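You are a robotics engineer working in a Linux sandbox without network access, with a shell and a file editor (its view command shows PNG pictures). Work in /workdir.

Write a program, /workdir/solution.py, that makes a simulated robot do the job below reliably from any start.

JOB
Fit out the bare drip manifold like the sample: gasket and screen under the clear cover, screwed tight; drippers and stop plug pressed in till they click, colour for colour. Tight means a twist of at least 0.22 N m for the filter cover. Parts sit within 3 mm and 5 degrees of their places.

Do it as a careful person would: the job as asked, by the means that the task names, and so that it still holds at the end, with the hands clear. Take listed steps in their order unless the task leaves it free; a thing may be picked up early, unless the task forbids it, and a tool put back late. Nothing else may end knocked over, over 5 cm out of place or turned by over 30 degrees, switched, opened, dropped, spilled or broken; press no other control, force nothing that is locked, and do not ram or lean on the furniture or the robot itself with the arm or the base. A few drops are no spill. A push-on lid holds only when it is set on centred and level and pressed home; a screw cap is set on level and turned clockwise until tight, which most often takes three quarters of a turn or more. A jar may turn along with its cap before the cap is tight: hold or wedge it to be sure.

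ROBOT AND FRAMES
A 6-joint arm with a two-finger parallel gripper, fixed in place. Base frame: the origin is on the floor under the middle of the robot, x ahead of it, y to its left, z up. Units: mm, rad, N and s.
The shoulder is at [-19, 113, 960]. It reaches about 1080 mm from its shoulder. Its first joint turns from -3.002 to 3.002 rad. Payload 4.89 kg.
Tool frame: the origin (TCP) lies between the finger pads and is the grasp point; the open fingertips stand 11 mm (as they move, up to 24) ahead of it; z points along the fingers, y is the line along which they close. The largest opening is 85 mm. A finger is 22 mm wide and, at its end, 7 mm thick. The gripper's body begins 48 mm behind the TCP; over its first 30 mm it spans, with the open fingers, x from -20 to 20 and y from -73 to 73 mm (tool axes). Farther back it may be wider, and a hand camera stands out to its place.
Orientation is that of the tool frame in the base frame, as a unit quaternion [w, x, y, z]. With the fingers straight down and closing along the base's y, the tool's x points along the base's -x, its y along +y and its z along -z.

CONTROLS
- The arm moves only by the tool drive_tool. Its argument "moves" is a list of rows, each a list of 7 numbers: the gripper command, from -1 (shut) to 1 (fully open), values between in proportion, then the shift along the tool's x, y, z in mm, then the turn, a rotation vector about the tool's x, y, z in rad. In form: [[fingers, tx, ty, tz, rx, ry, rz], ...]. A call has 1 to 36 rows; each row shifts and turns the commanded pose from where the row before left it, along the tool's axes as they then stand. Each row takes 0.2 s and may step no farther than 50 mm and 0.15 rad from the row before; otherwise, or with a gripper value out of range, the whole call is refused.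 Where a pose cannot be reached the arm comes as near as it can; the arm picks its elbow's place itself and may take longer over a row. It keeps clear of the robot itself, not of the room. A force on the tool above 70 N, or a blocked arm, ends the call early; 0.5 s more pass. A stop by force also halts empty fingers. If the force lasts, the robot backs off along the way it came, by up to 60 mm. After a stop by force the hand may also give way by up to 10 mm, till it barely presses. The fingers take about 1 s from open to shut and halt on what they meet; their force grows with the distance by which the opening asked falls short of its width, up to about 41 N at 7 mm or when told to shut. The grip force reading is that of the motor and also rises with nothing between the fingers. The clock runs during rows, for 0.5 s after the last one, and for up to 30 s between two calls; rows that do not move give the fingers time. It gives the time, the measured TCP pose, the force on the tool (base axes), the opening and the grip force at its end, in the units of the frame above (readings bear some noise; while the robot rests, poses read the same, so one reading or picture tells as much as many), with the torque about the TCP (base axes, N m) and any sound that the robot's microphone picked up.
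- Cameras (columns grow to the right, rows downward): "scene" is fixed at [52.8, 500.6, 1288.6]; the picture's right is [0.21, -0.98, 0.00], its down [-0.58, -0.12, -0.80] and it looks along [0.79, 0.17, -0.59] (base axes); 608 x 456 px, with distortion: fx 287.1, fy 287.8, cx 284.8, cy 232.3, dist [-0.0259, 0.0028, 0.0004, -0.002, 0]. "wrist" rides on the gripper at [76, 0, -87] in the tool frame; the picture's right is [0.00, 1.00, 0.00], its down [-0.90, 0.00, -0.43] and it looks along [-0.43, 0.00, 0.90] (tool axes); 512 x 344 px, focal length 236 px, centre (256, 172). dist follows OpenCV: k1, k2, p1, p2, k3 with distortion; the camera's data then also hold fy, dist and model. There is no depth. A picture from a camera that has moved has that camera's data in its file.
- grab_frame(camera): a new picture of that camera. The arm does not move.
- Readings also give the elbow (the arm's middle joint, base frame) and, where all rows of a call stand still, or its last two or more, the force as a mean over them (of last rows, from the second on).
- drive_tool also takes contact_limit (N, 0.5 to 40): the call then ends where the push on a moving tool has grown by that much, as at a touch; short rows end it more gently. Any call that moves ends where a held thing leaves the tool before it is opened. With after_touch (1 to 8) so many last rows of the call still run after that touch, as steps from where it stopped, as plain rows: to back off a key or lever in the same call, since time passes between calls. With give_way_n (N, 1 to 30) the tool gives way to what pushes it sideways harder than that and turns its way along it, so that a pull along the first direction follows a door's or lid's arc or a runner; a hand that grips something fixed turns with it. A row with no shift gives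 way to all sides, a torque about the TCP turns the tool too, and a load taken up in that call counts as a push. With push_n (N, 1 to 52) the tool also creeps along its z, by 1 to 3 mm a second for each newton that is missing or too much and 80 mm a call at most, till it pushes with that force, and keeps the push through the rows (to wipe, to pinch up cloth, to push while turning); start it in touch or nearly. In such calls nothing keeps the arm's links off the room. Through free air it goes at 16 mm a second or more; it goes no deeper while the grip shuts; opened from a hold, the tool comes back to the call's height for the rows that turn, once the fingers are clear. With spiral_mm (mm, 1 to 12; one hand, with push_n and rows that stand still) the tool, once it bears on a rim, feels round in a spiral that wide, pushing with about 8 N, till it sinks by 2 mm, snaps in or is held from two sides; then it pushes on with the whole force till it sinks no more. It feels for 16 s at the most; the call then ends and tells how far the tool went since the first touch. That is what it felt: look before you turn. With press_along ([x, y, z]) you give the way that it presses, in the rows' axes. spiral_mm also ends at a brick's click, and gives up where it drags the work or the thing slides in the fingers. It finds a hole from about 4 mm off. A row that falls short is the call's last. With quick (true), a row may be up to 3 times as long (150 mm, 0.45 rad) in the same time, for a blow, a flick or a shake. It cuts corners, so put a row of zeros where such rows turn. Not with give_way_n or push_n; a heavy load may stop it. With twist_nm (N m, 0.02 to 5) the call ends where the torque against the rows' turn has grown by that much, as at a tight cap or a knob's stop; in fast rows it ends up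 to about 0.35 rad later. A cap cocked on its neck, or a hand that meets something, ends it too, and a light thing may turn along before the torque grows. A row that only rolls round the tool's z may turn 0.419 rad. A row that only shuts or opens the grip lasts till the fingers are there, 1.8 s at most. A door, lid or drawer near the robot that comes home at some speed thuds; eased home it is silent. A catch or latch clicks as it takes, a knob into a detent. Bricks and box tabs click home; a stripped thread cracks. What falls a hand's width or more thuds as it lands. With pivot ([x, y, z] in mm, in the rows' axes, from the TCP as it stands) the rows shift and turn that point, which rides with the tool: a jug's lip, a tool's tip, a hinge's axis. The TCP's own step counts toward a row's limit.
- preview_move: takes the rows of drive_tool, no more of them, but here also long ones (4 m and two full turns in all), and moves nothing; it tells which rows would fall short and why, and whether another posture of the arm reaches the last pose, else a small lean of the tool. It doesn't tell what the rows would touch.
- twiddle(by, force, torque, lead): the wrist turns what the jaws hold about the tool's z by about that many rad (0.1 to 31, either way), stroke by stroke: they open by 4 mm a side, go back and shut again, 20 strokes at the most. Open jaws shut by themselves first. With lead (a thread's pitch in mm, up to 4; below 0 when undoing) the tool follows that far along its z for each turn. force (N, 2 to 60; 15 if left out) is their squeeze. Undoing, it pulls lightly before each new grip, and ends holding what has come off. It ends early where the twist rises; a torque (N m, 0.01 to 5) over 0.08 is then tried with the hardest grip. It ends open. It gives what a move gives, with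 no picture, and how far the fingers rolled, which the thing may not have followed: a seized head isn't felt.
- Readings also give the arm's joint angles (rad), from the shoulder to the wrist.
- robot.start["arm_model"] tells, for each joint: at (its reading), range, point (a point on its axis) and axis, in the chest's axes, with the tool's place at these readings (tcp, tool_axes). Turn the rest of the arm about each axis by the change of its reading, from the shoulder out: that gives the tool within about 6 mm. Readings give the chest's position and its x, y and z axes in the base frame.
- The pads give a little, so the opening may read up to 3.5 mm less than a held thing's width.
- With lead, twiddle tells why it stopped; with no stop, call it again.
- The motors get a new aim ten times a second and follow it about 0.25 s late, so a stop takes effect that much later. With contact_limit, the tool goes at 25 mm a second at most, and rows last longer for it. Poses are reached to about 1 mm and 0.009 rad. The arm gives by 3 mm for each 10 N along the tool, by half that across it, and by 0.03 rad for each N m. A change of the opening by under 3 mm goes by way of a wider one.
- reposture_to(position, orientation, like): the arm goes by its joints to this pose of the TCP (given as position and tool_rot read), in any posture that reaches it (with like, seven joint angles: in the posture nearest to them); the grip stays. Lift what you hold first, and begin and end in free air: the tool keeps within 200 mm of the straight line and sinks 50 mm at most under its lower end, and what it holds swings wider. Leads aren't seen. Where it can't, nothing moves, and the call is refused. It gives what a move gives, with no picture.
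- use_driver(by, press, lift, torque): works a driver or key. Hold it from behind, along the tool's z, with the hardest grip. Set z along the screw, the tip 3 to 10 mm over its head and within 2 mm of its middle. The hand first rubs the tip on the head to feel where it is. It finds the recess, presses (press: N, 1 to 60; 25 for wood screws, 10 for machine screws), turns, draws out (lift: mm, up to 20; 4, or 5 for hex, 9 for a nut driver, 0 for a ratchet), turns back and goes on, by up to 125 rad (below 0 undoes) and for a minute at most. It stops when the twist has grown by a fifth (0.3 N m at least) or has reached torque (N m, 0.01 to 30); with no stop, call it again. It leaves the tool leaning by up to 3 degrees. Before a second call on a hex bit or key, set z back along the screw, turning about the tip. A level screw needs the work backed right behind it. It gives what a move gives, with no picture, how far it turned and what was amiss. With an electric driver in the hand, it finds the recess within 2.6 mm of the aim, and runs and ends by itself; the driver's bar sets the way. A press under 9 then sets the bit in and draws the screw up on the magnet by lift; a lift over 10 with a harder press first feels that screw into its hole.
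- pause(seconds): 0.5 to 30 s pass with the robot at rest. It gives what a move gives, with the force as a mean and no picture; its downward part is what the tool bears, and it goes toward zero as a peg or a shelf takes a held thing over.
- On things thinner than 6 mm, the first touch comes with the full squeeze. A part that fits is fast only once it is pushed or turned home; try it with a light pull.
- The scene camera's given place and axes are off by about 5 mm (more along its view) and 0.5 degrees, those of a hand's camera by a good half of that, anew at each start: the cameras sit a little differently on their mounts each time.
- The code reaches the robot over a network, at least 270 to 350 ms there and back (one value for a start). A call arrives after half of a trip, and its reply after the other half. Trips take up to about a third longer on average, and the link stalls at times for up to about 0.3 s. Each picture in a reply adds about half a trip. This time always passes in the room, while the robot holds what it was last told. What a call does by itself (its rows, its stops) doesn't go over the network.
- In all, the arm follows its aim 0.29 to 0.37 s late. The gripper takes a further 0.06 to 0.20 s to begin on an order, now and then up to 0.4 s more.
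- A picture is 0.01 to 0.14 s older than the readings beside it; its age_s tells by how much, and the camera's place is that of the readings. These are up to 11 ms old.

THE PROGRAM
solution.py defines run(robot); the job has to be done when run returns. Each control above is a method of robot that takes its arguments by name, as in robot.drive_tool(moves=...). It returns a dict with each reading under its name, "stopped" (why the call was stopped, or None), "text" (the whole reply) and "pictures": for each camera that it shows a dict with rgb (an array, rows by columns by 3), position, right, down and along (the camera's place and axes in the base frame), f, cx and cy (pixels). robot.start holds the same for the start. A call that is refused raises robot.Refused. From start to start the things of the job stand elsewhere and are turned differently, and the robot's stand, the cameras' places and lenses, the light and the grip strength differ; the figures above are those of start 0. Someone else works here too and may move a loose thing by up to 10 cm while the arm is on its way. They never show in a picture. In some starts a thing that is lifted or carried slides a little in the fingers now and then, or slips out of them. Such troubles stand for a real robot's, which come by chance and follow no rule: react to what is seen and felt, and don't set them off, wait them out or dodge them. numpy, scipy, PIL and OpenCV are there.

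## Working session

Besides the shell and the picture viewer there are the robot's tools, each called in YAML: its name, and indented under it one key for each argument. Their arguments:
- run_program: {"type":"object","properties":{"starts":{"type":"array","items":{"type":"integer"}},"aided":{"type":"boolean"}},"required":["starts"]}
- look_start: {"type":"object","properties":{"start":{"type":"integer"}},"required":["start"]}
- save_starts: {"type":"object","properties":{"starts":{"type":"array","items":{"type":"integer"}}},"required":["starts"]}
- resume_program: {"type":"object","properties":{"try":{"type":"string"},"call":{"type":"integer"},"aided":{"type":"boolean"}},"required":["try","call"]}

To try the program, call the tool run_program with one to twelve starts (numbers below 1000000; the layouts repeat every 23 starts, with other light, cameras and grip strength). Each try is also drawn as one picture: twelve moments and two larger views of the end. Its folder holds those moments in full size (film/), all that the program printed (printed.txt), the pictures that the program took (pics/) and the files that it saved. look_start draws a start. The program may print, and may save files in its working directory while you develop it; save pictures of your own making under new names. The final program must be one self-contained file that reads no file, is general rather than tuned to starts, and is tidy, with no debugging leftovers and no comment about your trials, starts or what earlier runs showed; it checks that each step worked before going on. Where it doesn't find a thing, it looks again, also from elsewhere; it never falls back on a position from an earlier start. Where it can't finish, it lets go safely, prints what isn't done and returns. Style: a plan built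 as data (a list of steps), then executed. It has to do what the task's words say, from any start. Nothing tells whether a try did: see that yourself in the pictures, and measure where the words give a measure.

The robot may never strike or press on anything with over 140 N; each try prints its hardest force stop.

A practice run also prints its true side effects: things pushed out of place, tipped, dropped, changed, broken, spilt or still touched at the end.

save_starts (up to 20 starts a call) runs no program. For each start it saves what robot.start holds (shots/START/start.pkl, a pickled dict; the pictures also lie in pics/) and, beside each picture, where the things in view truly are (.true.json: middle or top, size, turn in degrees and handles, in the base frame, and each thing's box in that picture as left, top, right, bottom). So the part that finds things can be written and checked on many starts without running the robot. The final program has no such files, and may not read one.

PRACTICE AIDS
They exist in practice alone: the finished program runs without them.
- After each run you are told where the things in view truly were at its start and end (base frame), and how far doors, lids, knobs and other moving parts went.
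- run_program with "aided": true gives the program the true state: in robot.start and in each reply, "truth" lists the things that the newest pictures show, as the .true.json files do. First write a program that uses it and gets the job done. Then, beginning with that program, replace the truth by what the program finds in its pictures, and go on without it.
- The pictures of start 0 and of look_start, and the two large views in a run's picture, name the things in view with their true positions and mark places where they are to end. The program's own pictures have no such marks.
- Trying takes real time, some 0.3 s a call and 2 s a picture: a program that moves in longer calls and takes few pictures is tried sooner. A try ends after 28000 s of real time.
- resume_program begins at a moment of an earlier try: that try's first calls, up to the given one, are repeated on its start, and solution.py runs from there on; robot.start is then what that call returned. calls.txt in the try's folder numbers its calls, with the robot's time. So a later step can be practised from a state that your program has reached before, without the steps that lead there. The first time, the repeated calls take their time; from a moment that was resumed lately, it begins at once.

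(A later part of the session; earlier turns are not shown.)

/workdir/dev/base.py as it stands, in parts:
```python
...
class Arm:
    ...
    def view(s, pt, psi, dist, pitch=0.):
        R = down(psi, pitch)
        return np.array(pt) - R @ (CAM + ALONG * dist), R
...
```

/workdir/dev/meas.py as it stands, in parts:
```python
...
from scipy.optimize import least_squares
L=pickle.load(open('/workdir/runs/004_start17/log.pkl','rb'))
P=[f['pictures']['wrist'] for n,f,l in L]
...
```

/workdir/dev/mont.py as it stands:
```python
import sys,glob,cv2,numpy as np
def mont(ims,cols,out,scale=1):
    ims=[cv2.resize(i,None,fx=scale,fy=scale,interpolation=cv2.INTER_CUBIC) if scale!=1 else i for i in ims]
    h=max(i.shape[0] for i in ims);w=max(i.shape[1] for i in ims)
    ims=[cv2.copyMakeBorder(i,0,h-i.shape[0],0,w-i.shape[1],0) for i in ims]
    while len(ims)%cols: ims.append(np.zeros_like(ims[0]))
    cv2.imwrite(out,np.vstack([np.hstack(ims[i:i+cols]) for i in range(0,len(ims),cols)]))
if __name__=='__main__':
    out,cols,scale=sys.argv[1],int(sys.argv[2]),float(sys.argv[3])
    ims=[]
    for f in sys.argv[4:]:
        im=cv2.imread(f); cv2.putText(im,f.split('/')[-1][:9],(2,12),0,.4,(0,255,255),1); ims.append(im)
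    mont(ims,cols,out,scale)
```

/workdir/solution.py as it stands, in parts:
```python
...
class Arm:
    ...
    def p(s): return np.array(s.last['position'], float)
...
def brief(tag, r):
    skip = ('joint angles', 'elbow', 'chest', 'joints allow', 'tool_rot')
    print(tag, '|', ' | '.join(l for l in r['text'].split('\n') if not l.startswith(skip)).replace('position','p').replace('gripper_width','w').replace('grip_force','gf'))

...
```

View /workdir/v/a.png

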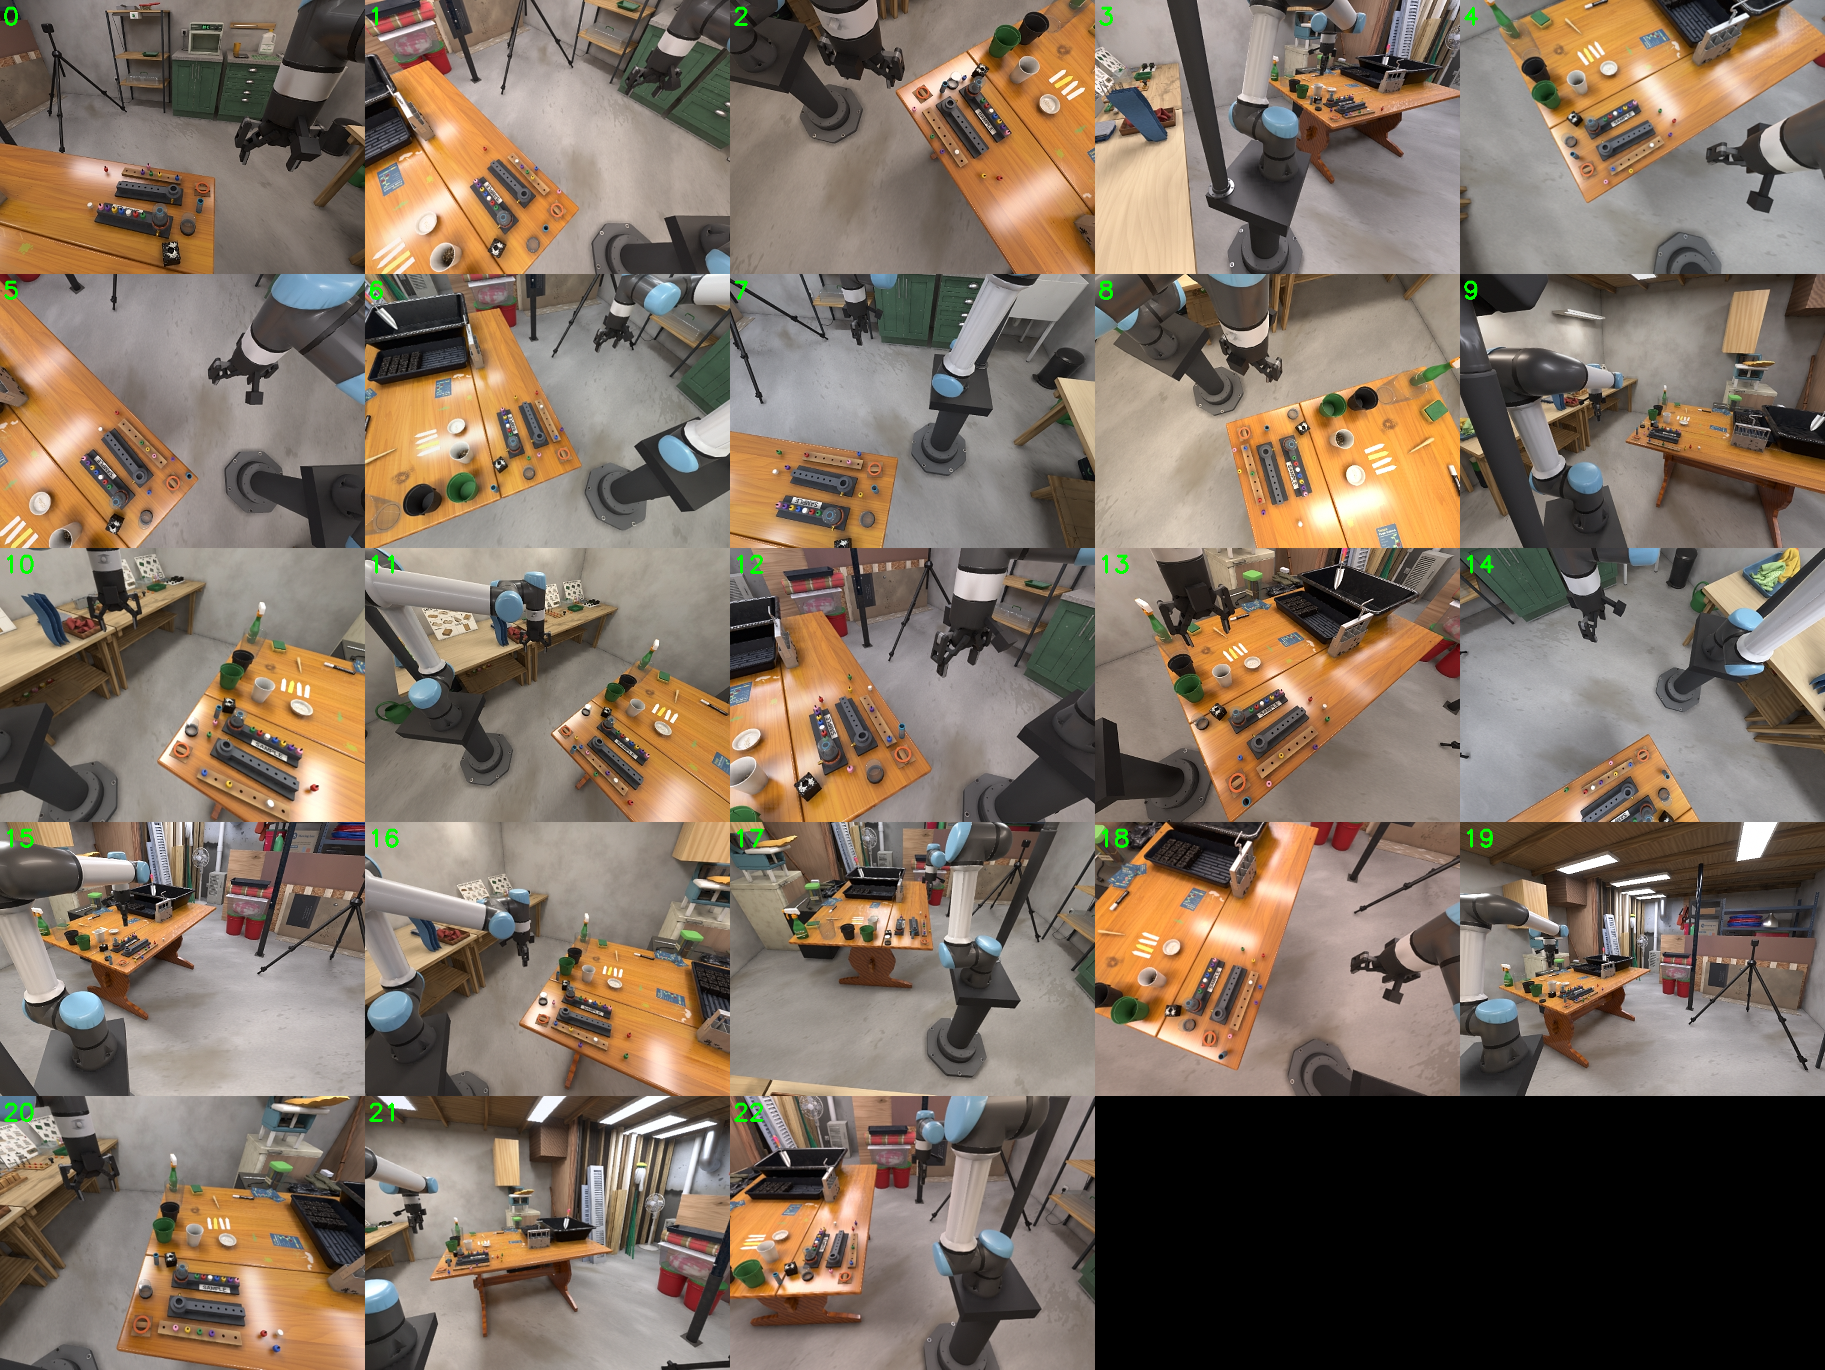

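```bash
mkdir -p /workdir/src; cd /workdir; cat > src/p0_base.py <<'E'
"""Fits out a bare drip manifold like the sample beside it.

Units are mm, rad and N; places are in the robot's base frame.
"""
from dataclasses import dataclass, field

import cv2
import numpy as np
from scipy import ndimage
from scipy.optimize import least_squares, linear_sum_assignment
from scipy.spatial import cKDTree
from scipy.spatial.transform import Rotation

UP = np.array([0.0, 0.0, 1.0])

# The manifold: heights over the table, lengths from the filter's axis along the row of ports.
USUAL_TABLE = 740.0
PORTS = 56.0 + 24.0 * np.arange(7)
PORT_RADIUS, DECK = 3.5, 34.0
BORE_RADIUS, NECK_RADIUS, NECK_TOP, HOUSING_RADIUS = 11.35, 18.0, 49.0, 27.6
BASE_SPAN, BASE_HALF_WIDTH, BASE_TOP, BAR_HALF_WIDTH = (-35.0, 213.0), 35.0, 6.0, 13.0

# The hand's camera, in the tool frame.
CAMERA_AT = np.array([76.0, 0.0, -87.0])
CAMERA_AXES = np.array([[0.0, 1.0, 0.0], [-0.9023, 0.0, -0.4311], [-0.4311, 0.0, 0.9023]]).T
CAMERA_LEAN = np.arcsin(0.4311)


class Setback(Exception):
    """A step has not worked; it may be tried afresh."""


# ---------------------------------------------------------------- geometry

def unit(v):
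    return v / np.linalg.norm(v, axis=-1, keepdims=True)


def heading(yaw):
    return np.array([np.cos(yaw), np.sin(yaw), 0.0])


def bearing(v):
    return np.arctan2(v[1], v[0])


def wrap(angle):
    return (angle + np.pi) % (2 * np.pi) - np.pi


def turned(rotvec):
    return Rotation.from_rotvec(rotvec).as_matrix()


def flat_distance(a, b):
    return np.linalg.norm((np.asarray(a)[..., :2] - np.asarray(b)[..., :2]), axis=-1)


def at_height(point, z):
    return np.array([point[0], point[1], z])


def tool_axes(yaw, pitch):
    """Fingers down, the camera behind them as seen along yaw; pitch lifts the camera over the fingers."""
    c, s, cp, sp = np.cos(yaw), np.sin(yaw), np.cos(pitch), np.sin(pitch)
    return np.array([[-c * cp, -s, -c * sp], [-s * cp, c, -s * sp], [sp, 0.0, -cp]])


def yaw_and_pitch(axes):
    return np.arctan2(-axes[0, 1], axes[1, 1]), np.arctan2(axes[2, 0], -axes[2, 2])


def circle(centre, radius, axis=UP, count=32):
    """Points round a circle, and its tangents there."""
    a = unit(np.cross(axis, [0.6, 0.8, 0.0] if abs(axis[2]) > 0.7 else UP))
    b = np.cross(axis, a)
    t = np.arange(count)[:, None] * 2 * np.pi / count
    return centre + radius * (np.cos(t) * a + np.sin(t) * b), np.cos(t) * b - np.sin(t) * a


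@dataclass
class Frame:
    """Where a manifold stands: the foot of its filter's axis, and the way to its ports."""
    origin: np.ndarray
    yaw: float

    def at(self, along, left=0.0, up=0.0):
        along, left, up = (np.asarray(v, float)[..., None] for v in (along, left, up))
        return self.origin + along * heading(self.yaw) + left * heading(self.yaw + np.pi / 2) + up * UP

    def local(self, points):
        axes = np.array([heading(self.yaw), heading(self.yaw + np.pi / 2), UP])
        return (points - self.origin) @ axes.T

E
cat > src/p1_cam.py <<'E'

# ---------------------------------------------------------------- pictures

class View:
    """A picture and its camera. mount is the shift and the turn that correct the camera's given place."""

    def __init__(self, picture, mount=None, opening=None):
        self.rgb = np.asarray(picture["rgb"], np.float32)
        self.size = np.array(self.rgb.shape[1::-1])
        left, _, right = np.linalg.svd(np.array([picture[k] for k in ("right", "down", "along")]).T)
        self.given_axes, self.given_place = left @ right, np.array(picture["position"], float)
        self.focal = np.array([picture["f"], picture.get("fy", picture["f"])])
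        self.centre = np.array([picture["cx"], picture["cy"]]) - 0.5
        self.distortion = picture.get("dist")
        self.hidden = np.zeros(self.rgb.shape[:2], bool) if opening is None else self.finger_mask(opening)
        self.correct(np.zeros(6) if mount is None else mount)

    def correct(self, mount):
        self.place = self.given_place + self.given_axes @ mount[:3]
        self.axes = self.given_axes @ turned(mount[3:])

    def finger_mask(self, opening):
        mask = np.zeros(self.rgb.shape[:2], np.uint8)
        gap, top = 0.95 * opening - 8, np.interp(opening, [16, 51, 85], [176, 180, 192])
        for side in (-1, 1):
            outline = [(gap, top), (gap + 42, top), (gap + 95, 245), (gap + 190, 285), (gap + 190, 400),
                       (0, 400), (0, 318), (gap + 22, 318), (gap + 22, 275), (gap, 250)]
            cv2.fillPoly(mask, [np.int32([(self.centre[0] + side * u, v) for u, v in outline])], 1)
        return mask.astype(bool)

    def project(self, points):
        local = (points - self.place) @ self.axes
        xy = local[..., :2] / np.maximum(local[..., 2:], 1e-3)
        if self.distortion is not None:
            r2 = np.minimum((xy ** 2).sum(-1, keepdims=True), 4.0)
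            xy = xy * (1 + self.distortion[0] * r2 + self.distortion[1] * r2 ** 2)
        return xy * self.focal + self.centre

    def on_plane(self, pixels, z):
        xy = (pixels - self.centre) / self.focal
        rays = np.concatenate([xy, np.ones_like(xy[..., :1])], -1) @ self.axes.T
        return self.place + rays * (z - self.place[2]) / rays[..., 2:]

    def shows(self, pixels, margin=2):
        inside = ((pixels >= margin) & (pixels < self.size - 1 - margin)).all(-1)
        index = np.where(inside[..., None], pixels, 0).astype(int)
        return inside & ~self.hidden[index[..., 1], index[..., 0]]

    def sample(self, pixels, image=None):
        image = self.rgb if image is None else image
        grid = np.clip(pixels, -10, 5000).astype(np.float32).reshape(-1, 2)
        count = len(grid)
        grid = np.resize(grid, (-(-count // 256), 256, 2))
        values = cv2.remap(image, grid, None, cv2.INTER_LINEAR, borderMode=cv2.BORDER_REPLICATE)
        return values.reshape(-1, *image.shape[2:])[:count].reshape(*pixels.shape[:-1], *image.shape[2:])

    def colours(self, points):
        """The colours that the picture has at these places, and whether it shows them."""
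        pixels = self.project(points)
        return self.sample(pixels), self.shows(pixels)


def level_grid(centre, half, step, z):
    """A square of points at height z."""
    ticks = np.arange(-half, half + step / 2, step)
    x, y = np.meshgrid(centre[0] + ticks, centre[1] + ticks)
    return np.stack([x, y, np.full_like(x, z)], -1)


def hue_saturation_value(rgb):
    hsv = cv2.cvtColor(np.asarray(rgb, np.float32).reshape(-1, 1, 3), cv2.COLOR_RGB2HSV)
    return np.moveaxis(hsv.reshape(np.shape(rgb)), -1, 0)


def is_wood(rgb):
    hue, saturation, value = hue_saturation_value(rgb)
    return (hue > 14) & (hue < 46) & (saturation > 0.42) & (value > 70)


def peaks(score, spacing, count):
    """Indices of the highest local maxima, the best first."""
    found = np.argwhere((score == ndimage.maximum_filter(score, spacing)) & (score > 0))
    return [tuple(i) for i in found[np.argsort(-score[tuple(found.T)])[:count]]]


def likely_spots(view):
    """Dark patches on wood within reach, as the fixed camera shows them."""
    grid = level_grid((0, 0), 1200, 8, USUAL_TABLE + 15)
    rgb, shown = view.colours(grid)
    wood = is_wood(rgb) & shown
    dark = shown & ~wood & (rgb.max(-1) < 0.55 * np.median(rgb[wood].max(-1) if wood.any() else 200))
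    share = lambda mask, mm: ndimage.gaussian_filter(mask.astype(float), mm / 8)
    score = np.minimum(share(dark, 60), 0.4) * share(wood, 130) / (share(shown, 130) + 0.1)
    score *= np.abs(flat_distance(grid, SHOULDER) - 720) < 240
    return [grid[i] for i in peaks(score, 31, 3)]

E
cat > dev/t_scene.py <<'E'
import sys,pickle,json
sys.path.insert(0,'/workdir/dev')
exec(open('/workdir/src/p0_base.py').read()+open('/workdir/src/p1_cam.py').read())
SHOULDER=np.array([60,0,960.])
for i in range(23):
    s=pickle.load(open(f'/workdir/shots/{i}/start.pkl','rb'))
    T=json.load(open(f'/workdir/shots/{i}/pics/000_scene.true.json'))['things']
    m=[t for t in T if t['name'].startswith('bare')][0]
    sp=likely_spots(View(s['pictures']['scene']))
    F=Frame(np.array(m['centre']),np.radians(m['yaw']))
    print(i,[F.local(p)[:2].round().tolist() for p in sp])
E
python3 dev/t_scene.py
```

```text
0 [[40.0, 117.0], [-999.0, -453.0], [-355.0, -247.0]]
1 [[54.0, 45.0], [-374.0, -18.0], [-224.0, -723.0]]
2 [[54.0, 69.0], [164.0, -148.0], [-196.0, 328.0]]
3 [[-126.0, 25.0], [112.0, 35.0], [-311.0, -152.0]]
4 [[-32.0, 92.0], [324.0, -229.0], [740.0, -269.0]]
5 [[-68.0, 96.0], [-302.0, -198.0], [-2.0, -438.0]]
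6 [[-48.0, 38.0], [-168.0, 406.0], [168.0, -1322.0]]
7 [[-49.0, 61.0], [-926.0, -57.0], [-348.0, -85.0]]
8 [[-23.0, 65.0], [-158.0, 461.0], [-894.0, 393.0]]
9 [[108.0, 29.0], [591.0, -192.0], [269.0, -209.0]]
10 [[-40.0, 61.0], [-786.0, 38.0], [-175.0, 378.0]]
11 [[-76.0, 103.0], [-919.0, -16.0], [-223.0, 329.0]]
12 [[-95.0, 47.0], [137.0, -1310.0], [460.0, -251.0]]
13 [[-26.0, 118.0], [-131.0, 546.0], [172.0, 743.0]]
14 [[-928.0, 160.0], [-73.0, 28.0], [-1776.0, -456.0]]
15 [[72.0, 90.0], [-131.0, 53.0], [-147.0, 313.0]]
16 [[-4.0, 72.0], [-822.0, 50.0], [-121.0, 426.0]]
17 [[-108.0, 535.0], [-290.0, 451.0], [-24.0, 16.0]]
18 [[23.0, 65.0], [703.0, -395.0]]
19 [[-120.0, -49.0], [100.0, 13.0], [-222.0, -287.0]]
20 [[-34.0, 99.0], [-141.0, 455.0], [-939.0, 269.0]]
21 [[120.0, -3.0], [488.0, -235.0], [-680.0, 149.0]]
22 [[-136.0, 309.0], [-72.0, 117.0], [-328.0, -83.0]]
```

```bash
cd /workdir; python3 - <<'E'
import re
s=open('src/p0_base.py').read()
s=s.replace('''CAMERA_LEAN = np.arcsin(0.4311)
''','''LINE_OF_SIGHT = np.array([-0.267, 0.0, 0.964])  # through the part of the picture that the fingers never hide

# The arm.
SHOULDER = np.array([60.0, 0.0, 960.0])
TOOL_LENGTH, WRIST_OFFSET, WRIST_LINK, LONGEST_STRETCH, ROLL_LIMIT = 242.0, 134.0, 100.0, 806.0, 3.0
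WIDE_OPEN = 85.0
HEADROOM = 112.0  # over the table: clear of all that stands round the work
''')
open('src/p0_base.py','w').write(s)
s=open('src/p1_cam.py').read()
s=s.replace('def likely_spots(view):','def likely_spots(view, hand):').replace('''as the fixed camera shows them."""''','''as the fixed camera shows them; those near the hand come first."""''')
s=s.replace('''    score *= np.abs(flat_distance(grid, SHOULDER) - 720) < 240
''','''    score *= np.abs(flat_distance(grid, SHOULDER) - 750) < 200
    score *= np.exp(-wrap(np.arctan2(grid[..., 1], grid[..., 0]) - bearing(hand)) ** 2 / 2)
''')
open('src/p1_cam.py','w').write(s)
E
cat > src/p2_fit.py <<'E'

# ---------------------------------------------------------------- the manifold in pictures

def dark_spots(view, z):
    """Where small dark spots lie, taken to be at height z, and the pixels of their middles."""
    light = np.log(view.rgb.mean(-1) + 12)
    size = PORT_RADIUS * view.focal[0] / (view.place[2] - z)
    depth = cv2.GaussianBlur(light, (0, 0), 0.45 * size)
    disc = cv2.getStructuringElement(cv2.MORPH_ELLIPSE, (2 * int(1.7 * size) + 3,) * 2)
    depth = cv2.morphologyEx(depth, cv2.MORPH_BLACKHAT, disc) * ~view.hidden
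    pixels = []
    reach = int(1.6 * size) + 1
    for row, column in peaks(depth - 0.1, 2 * reach + 1, 150):
        if view.shows(np.array([column, row]), reach):
            patch = depth[row - reach:row + reach + 1, column - reach:column + reach + 1]
            middle = ndimage.center_of_mass(np.clip(patch / patch.max() - 0.35, 0, 0.4))
            pixels.append(np.array([column, row]) + middle[::-1] - reach)
    pixels = np.reshape(pixels, (-1, 2))
    return view.on_plane(pixels, z), pixels


def rows_of_seven(points, slack):
    """Yields the indices of seven points that are lined up like ports, in both directions."""
    if len(points) < len(PORTS):
        return
    tree, length = cKDTree(points[:, :2]), PORTS[-1] - PORTS[0]
    for first, last in np.argwhere(np.abs(flat_distance(points[:, None], points) - length) < slack * length):
        off, index = tree.query(np.linspace(points[first, :2], points[last, :2], len(PORTS)))
        if off.max() < 2.5:
            yield index


def frame_of_row(points, table):
    yaw = bearing(points[-1] - points[0])
    return Frame(at_height(points.mean(0) - PORTS.mean() * heading(yaw), table), yaw)


def body_fit(views, frame):
    """The share of the base round the filter that looks dark, less that of the place beyond the last port."""
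    def dark_share(spans):
        dark = []
        for view in views:
            rgb, shown = view.colours(frame.at(*np.meshgrid(*spans), BASE_TOP))
            dark += list(~is_wood(rgb[shown]) & (rgb[shown].max(-1) < 150))
        return np.mean(dark) if dark else 0.5
    across = np.linspace(-28, 28, 9)
    return dark_share([np.linspace(-28, 30, 9), across]) - dark_share([np.linspace(230, 285, 9), across])


def find_bare_manifold(view, table):
    points, _ = dark_spots(view, table + DECK)
    frames = []
    for index in rows_of_seven(points, 0.15):
        row = points[index]
        scale = (PORTS[-1] - PORTS[0]) / flat_distance(row[0], row[-1])
        row = view.place + (row - view.place) * scale
        deck = hue_saturation_value(view.colours((row[1:] + row[:-1]) / 2)[0])
        if np.median(deck[1]) < 0.35 and np.ptp(deck[2]) < 0.6 * np.median(deck[2]):
            frames.append(frame_of_row(row, row[0, 2] - DECK))
    best = max(frames, key=lambda frame: body_fit([view], frame), default=None)
    return best if best and body_fit([view], best) > 0.3 else None


def calibrate(views, frame):
    """Finds the camera's true mount and the manifold's true place from the ports in several views."""
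    seen = []
    for view in views:
        found = find_bare_manifold(view, frame.origin[2])
        if found and flat_distance(found.origin, frame.origin) < 30:
            points, pixels = dark_spots(view, found.origin[2] + DECK)
            seen.append((view, pixels[cKDTree(points).query(found.at(PORTS, 0, DECK))[1]]))
    if len(seen) < 3:
        raise Setback("too few views show the ports")

    def misses(x):
        ports = Frame(x[6:9], x[9]).at(PORTS, 0, DECK)
        for view, _ in seen:
            view.correct(x[:6])
        return np.concatenate([*((view.project(ports) - pixels).ravel() for view, pixels in seen),
                               x[:3] * 0.04, x[3:6] * 25])

    fit = least_squares(misses, np.r_[np.zeros(6), frame.origin, frame.yaw], loss="soft_l1", f_scale=0.3,
                        x_scale=[1, 1, 1, 0.005, 0.005, 0.005, 1, 1, 1, 0.005])
    if np.median(np.abs(fit.fun)) > 0.5:
        raise Setback("the views of the ports do not agree")
    return fit.x[:6], Frame(fit.x[6:9], fit.x[9])

E
cat > src/p4_arm.py <<'E'

# ---------------------------------------------------------------- the arm

def posture(place, axes):
    """How far the arm is stretched at this pose, and the angle of its last joint."""
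    wrist = place - TOOL_LENGTH * axes[:, 2] - SHOULDER
    swing = bearing(wrist) - np.arcsin(min(WRIST_OFFSET / np.hypot(*wrist[:2]), 1.0))
    side = heading(swing + np.pi / 2)
    ahead = unit(np.cross(axes[:, 2], side))
    stretch = np.linalg.norm(wrist - WRIST_OFFSET * side - WRIST_LINK * ahead)
    return stretch, np.arctan2(axes[:, 1] @ ahead, -axes[:, 0] @ ahead)


def reachable(place, axes):
    stretch, roll = posture(place, axes)
    return 220 < stretch < LONGEST_STRETCH and abs(roll) < ROLL_LIMIT - 0.04


def fingertip(opening):
    """How far the fingertips stand ahead of the tool's origin."""
    return np.interp(opening, [16, 30, 51, 66, 85], [24.0, 23.4, 21.0, 17.7, 11.0])


def hand_points(opening):
    """Points on the outside of the hand, in the tool frame."""
    tip, half = fingertip(opening), opening / 2
    sections = [(tip, 11, half, half + 7.5), (tip - 10, 11, half, half + 7.5), (tip - 20, 11, half, half + 14),
                (tip - 37, 16, half, half + 33), (tip - 58, 20, half, max(half + 33, 62)),
                (-48, 20, 0, 62), (-78, 38, 0, 62)]
    points = [(x, side * y, z) for z, wide, inner, outer in sections for side in (-1, 1)
              for x in np.linspace(-wide, wide, 7) for y in np.linspace(inner, outer, 2 + int((outer - inner) / 8))]
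    camera = [circle(CAMERA_AT + z * UP, np.sqrt(32 ** 2 - z ** 2), count=16)[0] for z in (0, 16, 27, 31)]
    return np.vstack([points, *camera])


def hand_depth(axes, opening):
    """How far the hand reaches below the tool's origin."""
    return -(hand_points(opening) @ axes[2]).min()


class Arm:
    def __init__(self, robot):
        self.robot, self.state = robot, robot.start
        self.opening = WIDE_OPEN
        self.sounds = []

    place = property(lambda self: np.array(self.state["position"], float))
    axes = property(lambda self: Rotation.from_quat(np.roll(self.state["tool_rot"], -1)).as_matrix())
    width = property(lambda self: self.state["gripper_width"])
    force = property(lambda self: np.array(self.state.get("mean force", self.state["force"]), float))

    def call(self, control, **arguments):
        """Works a control; gives the reason why it stopped early, if it did."""
        try:
            self.state = getattr(self.robot, control)(**arguments)
        except self.robot.Refused as refusal:
            raise Setback(f"{control} was refused: {refusal}") from refusal
        if self.state.get("heard"):
            self.sounds.append(str(self.state["heard"]))
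        return self.state["stopped"]

    def row(self, shift=(0, 0, 0), turn=(0, 0, 0)):
        return [float(v) for v in (2 * self.opening / WIDE_OPEN - 1, *shift, *turn)]

    def follow(self, poses, pace=45.0, **options):
        """Drives through the poses in straight lines."""
        rows, place, axes = [], self.place, self.axes
        for goal, goal_axes in poses:
            turn = Rotation.from_matrix(axes.T @ goal_axes).as_rotvec()
            count = int(max(np.linalg.norm(goal - place) / pace, np.linalg.norm(turn) / 0.145)) + 1
            rows += [self.row((axes @ turned(turn * i / count)).T @ (goal - place) / count, turn / count)
                     for i in range(count)]
            place, axes = goal, goal_axes
        for i in range(0, len(rows), 36):
            stopped = self.call("drive_tool", moves=rows[i:i + 36], **options)
            if stopped:
                return stopped
        return None

    def move(self, place, axes=None, **options):
        return self.follow([(place, self.axes if axes is None else axes)], **options)

    def settle(self, place, axes, tolerance=0.6):
        """Corrects the pose till it is as near as asked, or as near as it gets."""
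        for attempt in range(6):
            if flat_distance(self.place, place) < tolerance + 0.1 * attempt and abs(self.place[2] - place[2]) < 1.5:
                break
            self.move(place, axes)

    def grip(self, opening):
        self.opening = min(opening, WIDE_OPEN)
        self.call("drive_tool", moves=[self.row()])

    def route(self, goal, axes, floor):
        """Poses from here to the goal with the tool's origin over floor(axes), within reach and the roll's range."""
        start = at_height(self.place, max(self.place[2], floor(self.axes)))
        goal = at_height(goal, max(goal[2], floor(axes)))
        (yaw, pitch), (goal_yaw, goal_pitch) = yaw_and_pitch(self.axes), yaw_and_pitch(axes)
        swing = wrap(bearing(goal - SHOULDER) - bearing(start - SHOULDER))
        turn = swing + posture(start, self.axes)[1] - posture(goal, axes)[1]
        turn += wrap(goal_yaw - yaw - turn)
        radii = [flat_distance(p, SHOULDER) for p in (start, goal)]
        for pull_in in (0, 40, 80, 120, 170, 230):
            count = 1 + int(max((np.linalg.norm(goal - start) + 3 * pull_in) / 40,
                                np.hypot(turn, goal_pitch - pitch) / 0.14))
            poses = []
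            for t in np.arange(1, count + 1) / count:
                radius = np.interp(t, [0, 1], radii) - pull_in * np.sin(np.pi * t) ** 0.7
                place = SHOULDER + radius * heading(bearing(start - SHOULDER) + t * swing)
                tool = tool_axes(yaw + t * turn, pitch + t * (goal_pitch - pitch))
                poses.append((at_height(place, max(start[2] + t * (goal[2] - start[2]), floor(tool))), tool))
            if max(posture(*pose)[0] for pose in poses) < LONGEST_STRETCH + 4:
                break
        return ([(start, self.axes)] if start[2] > self.place[2] + 2 else []) + poses

E
cat > src/p5_job.py <<'E'

# ---------------------------------------------------------------- the job

class Fitter:
    def __init__(self, robot):
        self.robot, self.arm = robot, Arm(robot)
        self.mount = np.zeros(6)
        self.table = USUAL_TABLE
        self.bare = None

    def floor(self, axes):
        return self.table + HEADROOM + hand_depth(axes, self.arm.width)

    def travel(self, place, axes):
        stopped = self.arm.follow(self.arm.route(place, axes, self.floor))
        if stopped:
            raise Setback(f"the arm was stopped on its way: {stopped}")

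    def picture(self):
        self.arm.call("drive_tool", moves=[self.arm.row()])
        return View(self.robot.grab_frame(camera="wrist")["pictures"]["wrist"], self.mount, self.arm.width)

    def look(self, target, distance, yaw=None, slant=0.0):
        """A picture of the target from about that far off, that yaw and that slant from straight above."""
        now = posture(self.arm.place, self.arm.axes)[1]
        level = -np.arcsin(LINE_OF_SIGHT[0])
        options = []
        for pitch in level + np.radians(np.arange(-48, 31, 6)):
            lowest = self.floor(tool_axes(0, pitch))
            for turn in np.radians(np.arange(0, 360, 15)) + (yaw if yaw is not None else yaw_and_pitch(self.arm.axes)[0]):
                axes = tool_axes(turn, pitch)
                ray, under = axes @ LINE_OF_SIGHT, target - axes @ CAMERA_AT
                place = under - ray * max(distance, (under[2] - lowest) / ray[2])
                if reachable(place, axes):
                    wish = 0.1 * abs(posture(place, axes)[1] - now) if yaw is None else 0.5 * abs(wrap(turn - yaw))
                    options.append((abs(level - slant - pitch) + wish, place, axes))
        if not options:
            raise Setback("no pose of the arm shows that place")
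        self.travel(*min(options, key=lambda option: option[0])[1:])
        return self.picture()

    def find_manifold(self):
        hand = self.arm.place
        spots = likely_spots(View(self.robot.start["pictures"]["scene"]), hand)
        spots += [at_height(SHOULDER + radius * heading(bearing(hand) + turn), self.table)
                  for turn in (0, 0.45, -0.45, 0.9, -0.9) for radius in (650, 850)]
        for spot in spots:
            for turn in (np.pi / 2, 0):
                self.bare = find_bare_manifold(self.look(spot, 400, bearing(spot) + turn), self.table)
                if self.bare:
                    return
        raise Setback("the bare manifold is nowhere to be seen")

    def calibrate_camera(self):
        middle = self.bare.at(100, 0, DECK)
        self.table = self.bare.origin[2]
        views = [self.look(middle, 215, bearing(middle) + turn, slant)
                 for turn, slant in ((2.3, 0.0), (0.9, 0.35), (-0.2, 0.0), (-1.3, 0.35), (-2.7, 0.0))]
        self.mount, self.bare = calibrate(views, self.bare)
        self.table = self.bare.origin[2]
        for view in views:
            view.correct(self.mount)
        self.views = views

    def survey(self):
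        for along, left in ((-110, -70), (90, -90), (290, -60), (270, 140), (90, 130), (-100, 170)):
            self.views.append(self.look(self.bare.at(along, left, 20), 290))

E
cat > src/t_collect.py <<'E'

def run(robot):
    import pickle
    log = []
    grab = robot.grab_frame
    f = Fitter(robot)
    class R:
        def __getattr__(s, k): return getattr(robot, k)
        def grab_frame(s, camera):
            r = grab(camera=camera); log.append((r['pictures'][camera], f.arm.width, r.get('truth'))); return r
    f.robot = R()
    try:
        f.find_manifold(); print('found', len(log), f.bare); n = len(log)
        f.calibrate_camera(); print('mount', f.mount.round(4), f.bare)
        f.survey()
    except Setback as e:
        print('SETBACK', e)
    print(f.arm.state['t'])
    pickle.dump(dict(log=log, mount=f.mount, bare=(f.bare.origin, f.bare.yaw) if f.bare else None), open('log.pkl', 'wb'))
E
cat > dev/lib.py <<'E'
import glob,pickle,json,sys,time
sys.path.insert(0,'/workdir/dev')
from mont import mont
exec(''.join(open(f).read() for f in sorted(glob.glob('/workdir/src/p?_*.py'))))
E
cat src/p?_*.py src/t_collect.py > solution.py
cat > dev/t1.py <<'E'
from lib import *
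L=pickle.load(open('/workdir/runs/004_start17/log.pkl','rb'))
V=[View(f['pictures']['wrist'],None,85) for n,f,l in L]
for i,v in enumerate(V):
    t=time.time();print(i,find_bare_manifold(v,740),round(time.time()-t,2))
m,b=calibrate(V,find_bare_manifold(V[0],740));print(m.round(4),b)
ims=[]
for v in V[:2]:
    im=v.rgb.copy();im[v.hidden]+=[0,60,0];ims.append(np.clip(im,0,255).astype(np.uint8)[...,::-1])
for r in ('005','007','009'):
    L=pickle.load(open(f'/workdir/runs/{r}_start17/log.pkl','rb'))
    seen=set()
    for n,f,l in L:
        w=l['gripper_width']
        if round(w/8) in seen: continue
        seen.add(round(w/8))
        v=View(f['pictures']['wrist'],None,w);im=v.rgb.copy();im[v.hidden]+=[0,60,0];im=np.clip(im,0,255).astype(np.uint8)[...,::-1].copy();cv2.putText(im,str(w),(5,30),0,1,(0,0,255),2);ims.append(im)
mont(ims[:12],3,'/workdir/v/a.png')
E
cd dev; python3 t1.py; sed -i 's/likely_spots(View(s\[.pictures.\]\[.scene.\]))/likely_spots(View(s["pictures"]["scene"]),s["position"])/' t_scene.py; python3 t_scene.py
```

```text
0 Frame(origin=array([ 375.66679599, -492.47798495,  742.2386673 ]), yaw=np.float64(-1.5002684345056294)) 0.18
1 None 0.07
2 None 0.03
3 Frame(origin=array([ 371.84483098, -498.66035161,  741.40079462]), yaw=np.float64(-1.5004945797062588)) 0.09
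4 None 0.05
5 Frame(origin=array([ 372.36056372, -498.9621408 ,  738.22950437]), yaw=np.float64(-1.5043516414443587)) 0.05
6 Frame(origin=array([ 372.9698181 , -498.85480319,  742.32355913]), yaw=np.float64(-1.503450542214573)) 0.09
7 None 0.05
8 None 0.08
9 None 0.03
10 None 0.05
11 None 0.04
12 None 0.05
13 None 0.04
14 None 0.05
15 None 0.08
16 None 0.05
17 None 0.04
18 None 0.05
19 None 0.07
20 None 0.05
[ 1.6766e+00  3.9922e+00  2.8525e+00 -5.0000e-04 -3.3000e-03 -3.8000e-03] Frame(origin=array([ 376.43441976, -497.57683986,  739.363247  ]), yaw=np.float64(-1.4992811160599062))
0 [[40.0, 117.0], [-999.0, -453.0], [-355.0, -247.0]]
1 [[59.0, 27.0], [-218.0, -717.0]]
2 [[65.0, 46.0], [164.0, -148.0], [-202.0, 322.0]]
3 [[-131.0, 42.0], [106.0, 30.0], [-249.0, -150.0]]
4 [[-15.0, 88.0], [318.0, -223.0], [723.0, -264.0]]
5 [[-33.0, 87.0], [-2.0, -438.0]]
6 [[-32.0, 30.0], [-168.0, 390.0], [208.0, -1282.0]]
7 [[-25.0, 46.0], [-896.0, -0.0], [451.0, -273.0]]
8 [[-28.0, 71.0], [-158.0, 450.0], [-888.0, 376.0]]
9 [[102.0, 46.0], [-703.0, -254.0], [207.0, -205.0]]
10 [[-170.0, 361.0], [-45.0, 66.0], [-758.0, 112.0]]
11 [[-81.0, 108.0], [-228.0, 323.0], [-856.0, 23.0]]
12 [[-95.0, 47.0], [444.0, -243.0], [170.0, -1238.0]]
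13 [[-26.0, 118.0], [-134.0, 458.0], [171.0, 727.0]]
14 [[-62.0, 16.0], [-818.0, 241.0], [-1765.0, -468.0]]
15 [[72.0, 68.0], [-125.0, 13.0], [-234.0, -181.0]]
16 [[-15.0, 84.0], [-122.0, 415.0], [-785.0, 104.0]]
17 [[-116.0, 527.0], [-24.0, 16.0], [338.0, -194.0]]
18 [[47.0, 42.0], [687.0, -379.0]]
19 [[-137.0, -33.0], [100.0, 13.0], [-154.0, -287.0]]
20 [[-34.0, 99.0], [-141.0, 433.0], [-826.0, 201.0]]
21 [[120.0, 29.0], [456.0, -243.0], [-672.0, 141.0]]
22 [[-48.0, 109.0], [-144.0, 301.0], [-328.0, -83.0]]
```

View /workdir/v/a.png

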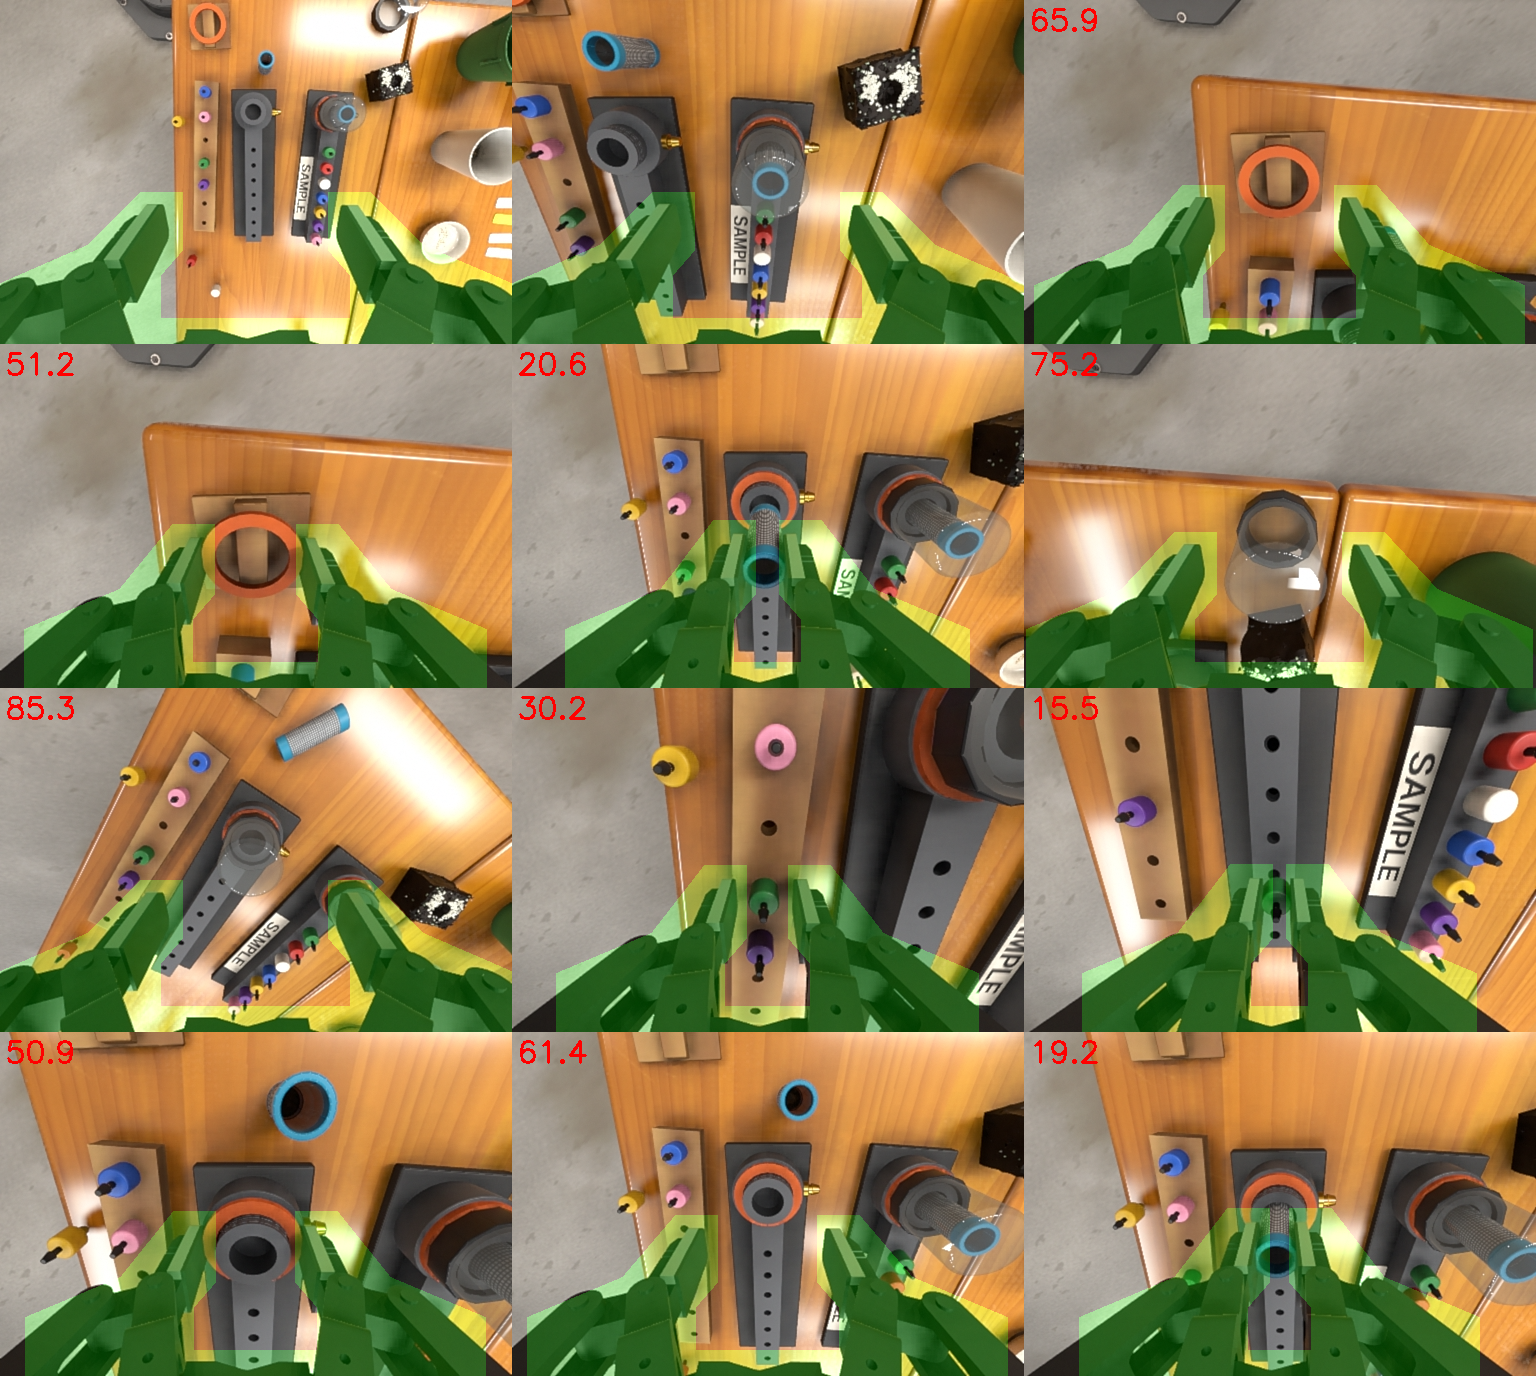

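```bash
cd /workdir; python3 - <<'E'
s=open('src/p1_cam.py').read()
s=s.replace("(gap + 190, 285), (gap + 190, 400),","(gap + 190, 285), (260, 300), (260, 400),")
open('src/p1_cam.py','w').write(s)
E
cat src/p?_*.py src/t_collect.py > solution.py
```

```text
(no output)
```

run_program:
  starts: [0,14,17]
  aided: true

```text
start 0: the program crashed; ended at 31 s after 18 calls; force stops 0; side effects: none; picture: runs/013_start0/film.png
truly, at the start (base frame, mm): bare drip manifold middle [415.0, 662.0, 764.0], turned 93.0 degrees; gasket middle [476.0, 470.0, 754.0], turned 5.0 degrees; filter screen middle [388.0, 476.0, 769.0], turned -101.0 degrees; filter cover middle [319.0, 505.0, 770.0], turned -18.0 degrees; dripper middle [497.0, 680.0, 762.0], turned 0.0 degrees; dripper middle [485.0, 876.0, 758.0], turned 33.0 degrees; stop plug middle [317.0, 843.0, 752.0], turned -55.0 degrees; dripper middle [497.0, 572.0, 762.0], turned 0.0 degrees; dripper middle [497.0, 644.0, 762.0], turned 0.0 degrees; dripper middle [497.0, 716.0, 762.0], turned 0.0 degrees; dripper middle [538.0, 705.0, 758.0], turned -70.0 degrees; gasket rest middle [476.0, 470.0, 746.0], turned 95.0 degrees; mouldy soil block middle [230.0, 540.0, 761.0], turned 20.0 degrees; sample drip manifold middle [305.0, 680.0, 789.0], turned 90.0 degrees; vermiculite cup middle [100.0, 630.0, 783.0], turned 0.0 degrees
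truly, at the end (base frame, mm): bare drip manifold middle [415.0, 662.0, 764.0], turned 93.0 degrees; gasket middle [476.0, 470.0, 754.0], turned 5.0 degrees; filter screen middle [388.0, 476.0, 769.0], turned -101.0 degrees; filter cover middle [319.0, 505.0, 770.0], turned -18.0 degrees; dripper middle [497.0, 680.0, 762.0], turned 0.0 degrees; dripper middle [485.0, 876.0, 758.0], turned 33.0 degrees; stop plug middle [317.0, 843.0, 752.0], turned -55.0 degrees; dripper middle [497.0, 572.0, 762.0], turned 0.0 degrees; dripper middle [497.0, 644.0, 762.0], turned 0.0 degrees; dripper middle [497.0, 716.0, 762.0], turned 0.0 degrees; dripper middle [538.0, 705.0, 758.0], turned -70.0 degrees; sample drip manifold middle [305.0, 680.0, 789.0], turned 90.0 degrees; dripper holder middle [497.0, 680.0, 747.0], turned 90.0 degrees; gasket rest middle [476.0, 470.0, 746.0], turned 95.0 degrees; mouldy soil block middle [230.0, 540.0, 761.0], turned 20.0 degrees; vermiculite cup middle [100.0, 630.0, 783.0], turned 0.0 degrees
found 1 Frame(origin=array([425.47509754, 573.83270129, 735.40730637]), yaw=np.float64(1.6255983595323324))
Traceback (most recent call last):
  File "solution.py", line 481, in run
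    f.calibrate_camera(); print('mount', f.mount.round(4), f.bare)
    ~~~~~~~~~~~~~~~~~~^^
  File "solution.py", line 458, in calibrate_camera
    self.mount, self.bare = calibrate(views, self.bare)
                            ~~~~~~~~~^^^^^^^^^^^^^^^^^^
  File "solution.py", line 265, in calibrate
    found = find_bare_manifold(view, frame.origin[2])
  File "solution.py", line 257, in find_bare_manifold
    best = max(frames, key=lambda frame: body_fit([view], frame), default=None)
  File "solution.py", line 257, in <lambda>
    best = max(frames, key=lambda frame: body_fit([view], frame), default=None)
                                         ~~~~~~~~^^^^^^^^^^^^^^^
  File "solution.py", line 244, in body_fit
    return dark_share([np.linspace(-28, 30, 9), across]) - dark_share([np.linspace(230, 285, 9), across])
           ~~~~~~~~~~^^^^^^^^^^^^^^^^^^^^^^^^^^^^^^^^^^^
  File "solution.py", line 241, in dark_share
    dark += list(~is_wood(rgb[shown]) & (rgb[shown].max(-1) < 150))
                  ~~~~~~~^^^^^^^^^^^^
  File "solution.py", line 176, in is_wood
    hue, saturation, value = hue_saturation_value(rgb)
                             ~~~~~~~~~~~~~~~~~~~~^^^^^
  File "solution.py", line 171, in hue_saturation_value
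    hsv = cv2.cvtColor(np.asarray(rgb, np.float32).reshape(-1, 1, 3), cv2.COLOR_RGB2HSV)
cv2.error: OpenCV(4.12.0) /io/opencv/modules/imgproc/src/color.cpp:199: error: (-215:Assertion failed) !_src.empty() in function 'cvtColor'

start 14: the program ran to its end; ended at 53 s after 36 calls; force stops 0; side effects: none; picture: runs/013_start14/film.png
truly, at the start (base frame, mm): bare drip manifold middle [398.0, 818.0, 764.0], turned 47.0 degrees; gasket middle [307.0, 603.0, 754.0], turned -49.0 degrees; filter screen middle [197.0, 650.0, 769.0], turned 31.0 degrees; filter cover middle [182.0, 734.0, 770.0], turned 157.0 degrees; dripper middle [592.0, 818.0, 758.0], turned -176.0 degrees; dripper middle [510.0, 802.0, 762.0], turned -46.0 degrees; stop plug middle [484.0, 777.0, 756.0], turned -46.0 degrees; dripper middle [354.0, 653.0, 762.0], turned -46.0 degrees; dripper middle [406.0, 702.0, 762.0], turned -46.0 degrees; dripper middle [458.0, 752.0, 762.0], turned -46.0 degrees; dripper middle [438.0, 668.0, 758.0], turned 58.0 degrees
truly, at the end (base frame, mm): bare drip manifold middle [398.0, 818.0, 764.0], turned 47.0 degrees; gasket middle [307.0, 603.0, 754.0], turned -49.0 degrees; filter screen middle [197.0, 650.0, 769.0], turned 31.0 degrees; filter cover middle [182.0, 734.0, 770.0], turned 157.0 degrees; dripper middle [592.0, 818.0, 758.0], turned -176.0 degrees; dripper middle [510.0, 802.0, 762.0], turned -46.0 degrees; stop plug middle [484.0, 777.0, 756.0], turned -46.0 degrees; dripper middle [354.0, 653.0, 762.0], turned -46.0 degrees; dripper middle [406.0, 702.0, 762.0], turned -46.0 degrees; dripper middle [458.0, 752.0, 762.0], turned -46.0 degrees; dripper middle [438.0, 668.0, 758.0], turned 58.0 degrees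; mouldy soil block middle [156.0, 820.0, 761.0], turned -25.0 degrees; plastic plant pot middle [21.0, 884.0, 785.0], turned -45.0 degrees; sample drip manifold middle [308.0, 866.0, 789.0], turned 45.0 degrees; gasket rest middle [307.0, 603.0, 746.0], turned 41.0 degrees; dripper holder middle [432.0, 727.0, 747.0], turned 44.0 degrees
found 1 Frame(origin=array([338.22477851, 751.3314733 , 735.79113201]), yaw=np.float64(0.8262288729580722))
mount [ 3.1700e+00  6.8780e-01 -4.2637e+00  1.4000e-03 -1.4000e-03 -2.0000e-04] Frame(origin=array([336.95283665, 748.99334953, 739.94901332]), yaw=np.float64(0.8239448834849665))
52.8

start 17: the program ran to its end; ended at 65 s after 42 calls; force stops 0; side effects: none; picture: runs/013_start17/film.png
truly, at the start (base frame, mm): bare drip manifold middle [386.0, -585.0, 764.0], turned -86.0 degrees; gasket middle [303.0, -379.0, 754.0], turned -174.0 degrees; filter screen middle [389.0, -428.0, 769.0], turned -121.0 degrees; filter cover middle [561.0, -346.0, 770.0], turned -154.0 degrees; dripper middle [303.0, -580.0, 762.0], turned 180.0 degrees; dripper middle [283.0, -763.0, 758.0], turned 42.0 degrees; stop plug middle [328.0, -823.0, 752.0], turned 16.0 degrees; dripper middle [303.0, -472.0, 762.0], turned 180.0 degrees; dripper middle [261.0, -518.0, 758.0], turned 88.0 degrees; dripper middle [303.0, -616.0, 762.0], turned 180.0 degrees; dripper middle [303.0, -508.0, 762.0], turned 180.0 degrees; dripper holder middle [303.0, -580.0, 747.0], turned -90.0 degrees; sample drip manifold middle [495.0, -580.0, 789.0], turned -90.0 degrees; gasket rest middle [303.0, -379.0, 746.0], turned -84.0 degrees; mouldy soil block middle [570.0, -440.0, 761.0], turned -160.0 degrees
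truly, at the end (base frame, mm): bare drip manifold middle [386.0, -585.0, 764.0], turned -86.0 degrees; gasket middle [303.0, -379.0, 754.0], turned -174.0 degrees; filter screen middle [389.0, -428.0, 769.0], turned -121.0 degrees; filter cover middle [561.0, -346.0, 770.0], turned -154.0 degrees; dripper middle [303.0, -472.0, 762.0], turned 180.0 degrees; dripper middle [261.0, -518.0, 758.0], turned 88.0 degrees; dripper middle [303.0, -508.0, 762.0], turned 180.0 degrees; mouldy soil block middle [570.0, -440.0, 761.0], turned -160.0 degrees; sample drip manifold middle [495.0, -580.0, 789.0], turned -90.0 degrees; plastic plant pot middle [710.0, -390.0, 785.0], turned 180.0 degrees; gasket rest middle [303.0, -379.0, 746.0], turned -84.0 degrees; vermiculite cup middle [700.0, -530.0, 783.0], turned 180.0 degrees; dripper holder middle [303.0, -580.0, 747.0], turned -90.0 degrees; plastic plant pot middle [850.0, -400.0, 785.0], turned 180.0 degrees; seed dish middle [720.0, -690.0, 753.0], turned 180.0 degrees
found 3 Frame(origin=array([ 373.20514551, -499.57514197,  740.99715493]), yaw=np.float64(-1.5015341609859183))
mount [ 1.9188e+00  4.8911e+00  3.6425e+00  3.9000e-03 -3.0000e-03 -2.7000e-03] Frame(origin=array([ 376.55123494, -496.95218758,  738.60758283]), yaw=np.float64(-1.4990758708145269))
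64.7
```

```bash
cd /workdir; python3 - <<'E'
s=open('src/p2_fit.py').read()
s=s.replace("dark += list(~is_wood(rgb[shown]) & (rgb[shown].max(-1) < 150))","dark += list((~is_wood(rgb) & (rgb.max(-1) < 150))[shown])")
open('src/p2_fit.py','w').write(s)
s=open('src/p5_job.py').read()
s=s.replace("((2.3, 0.0), (0.9, 0.35), (-0.2, 0.0), (-1.3, 0.35), (-2.7, 0.0))","((2.5, 0.0), (1.3, 0.6), (0.1, 0.1), (-1.2, 0.6), (-1.8, -0.4), (-2.7, 0.0))")
open('src/p5_job.py','w').write(s)
E
cat src/p?_*.py src/t_collect.py > solution.py
cat > dev/show.py <<'E'
from lib import *
D=pickle.load(open(sys.argv[1]+'/log.pkl','rb'))
mont([p['rgb'][...,::-1] for p,w,t in D['log']],4,'/workdir/v/a.png',float(sys.argv[2]) if len(sys.argv)>2 else .75)
E
cd dev; python3 show.py ../runs/013_start14
```

```text
(no output)
```

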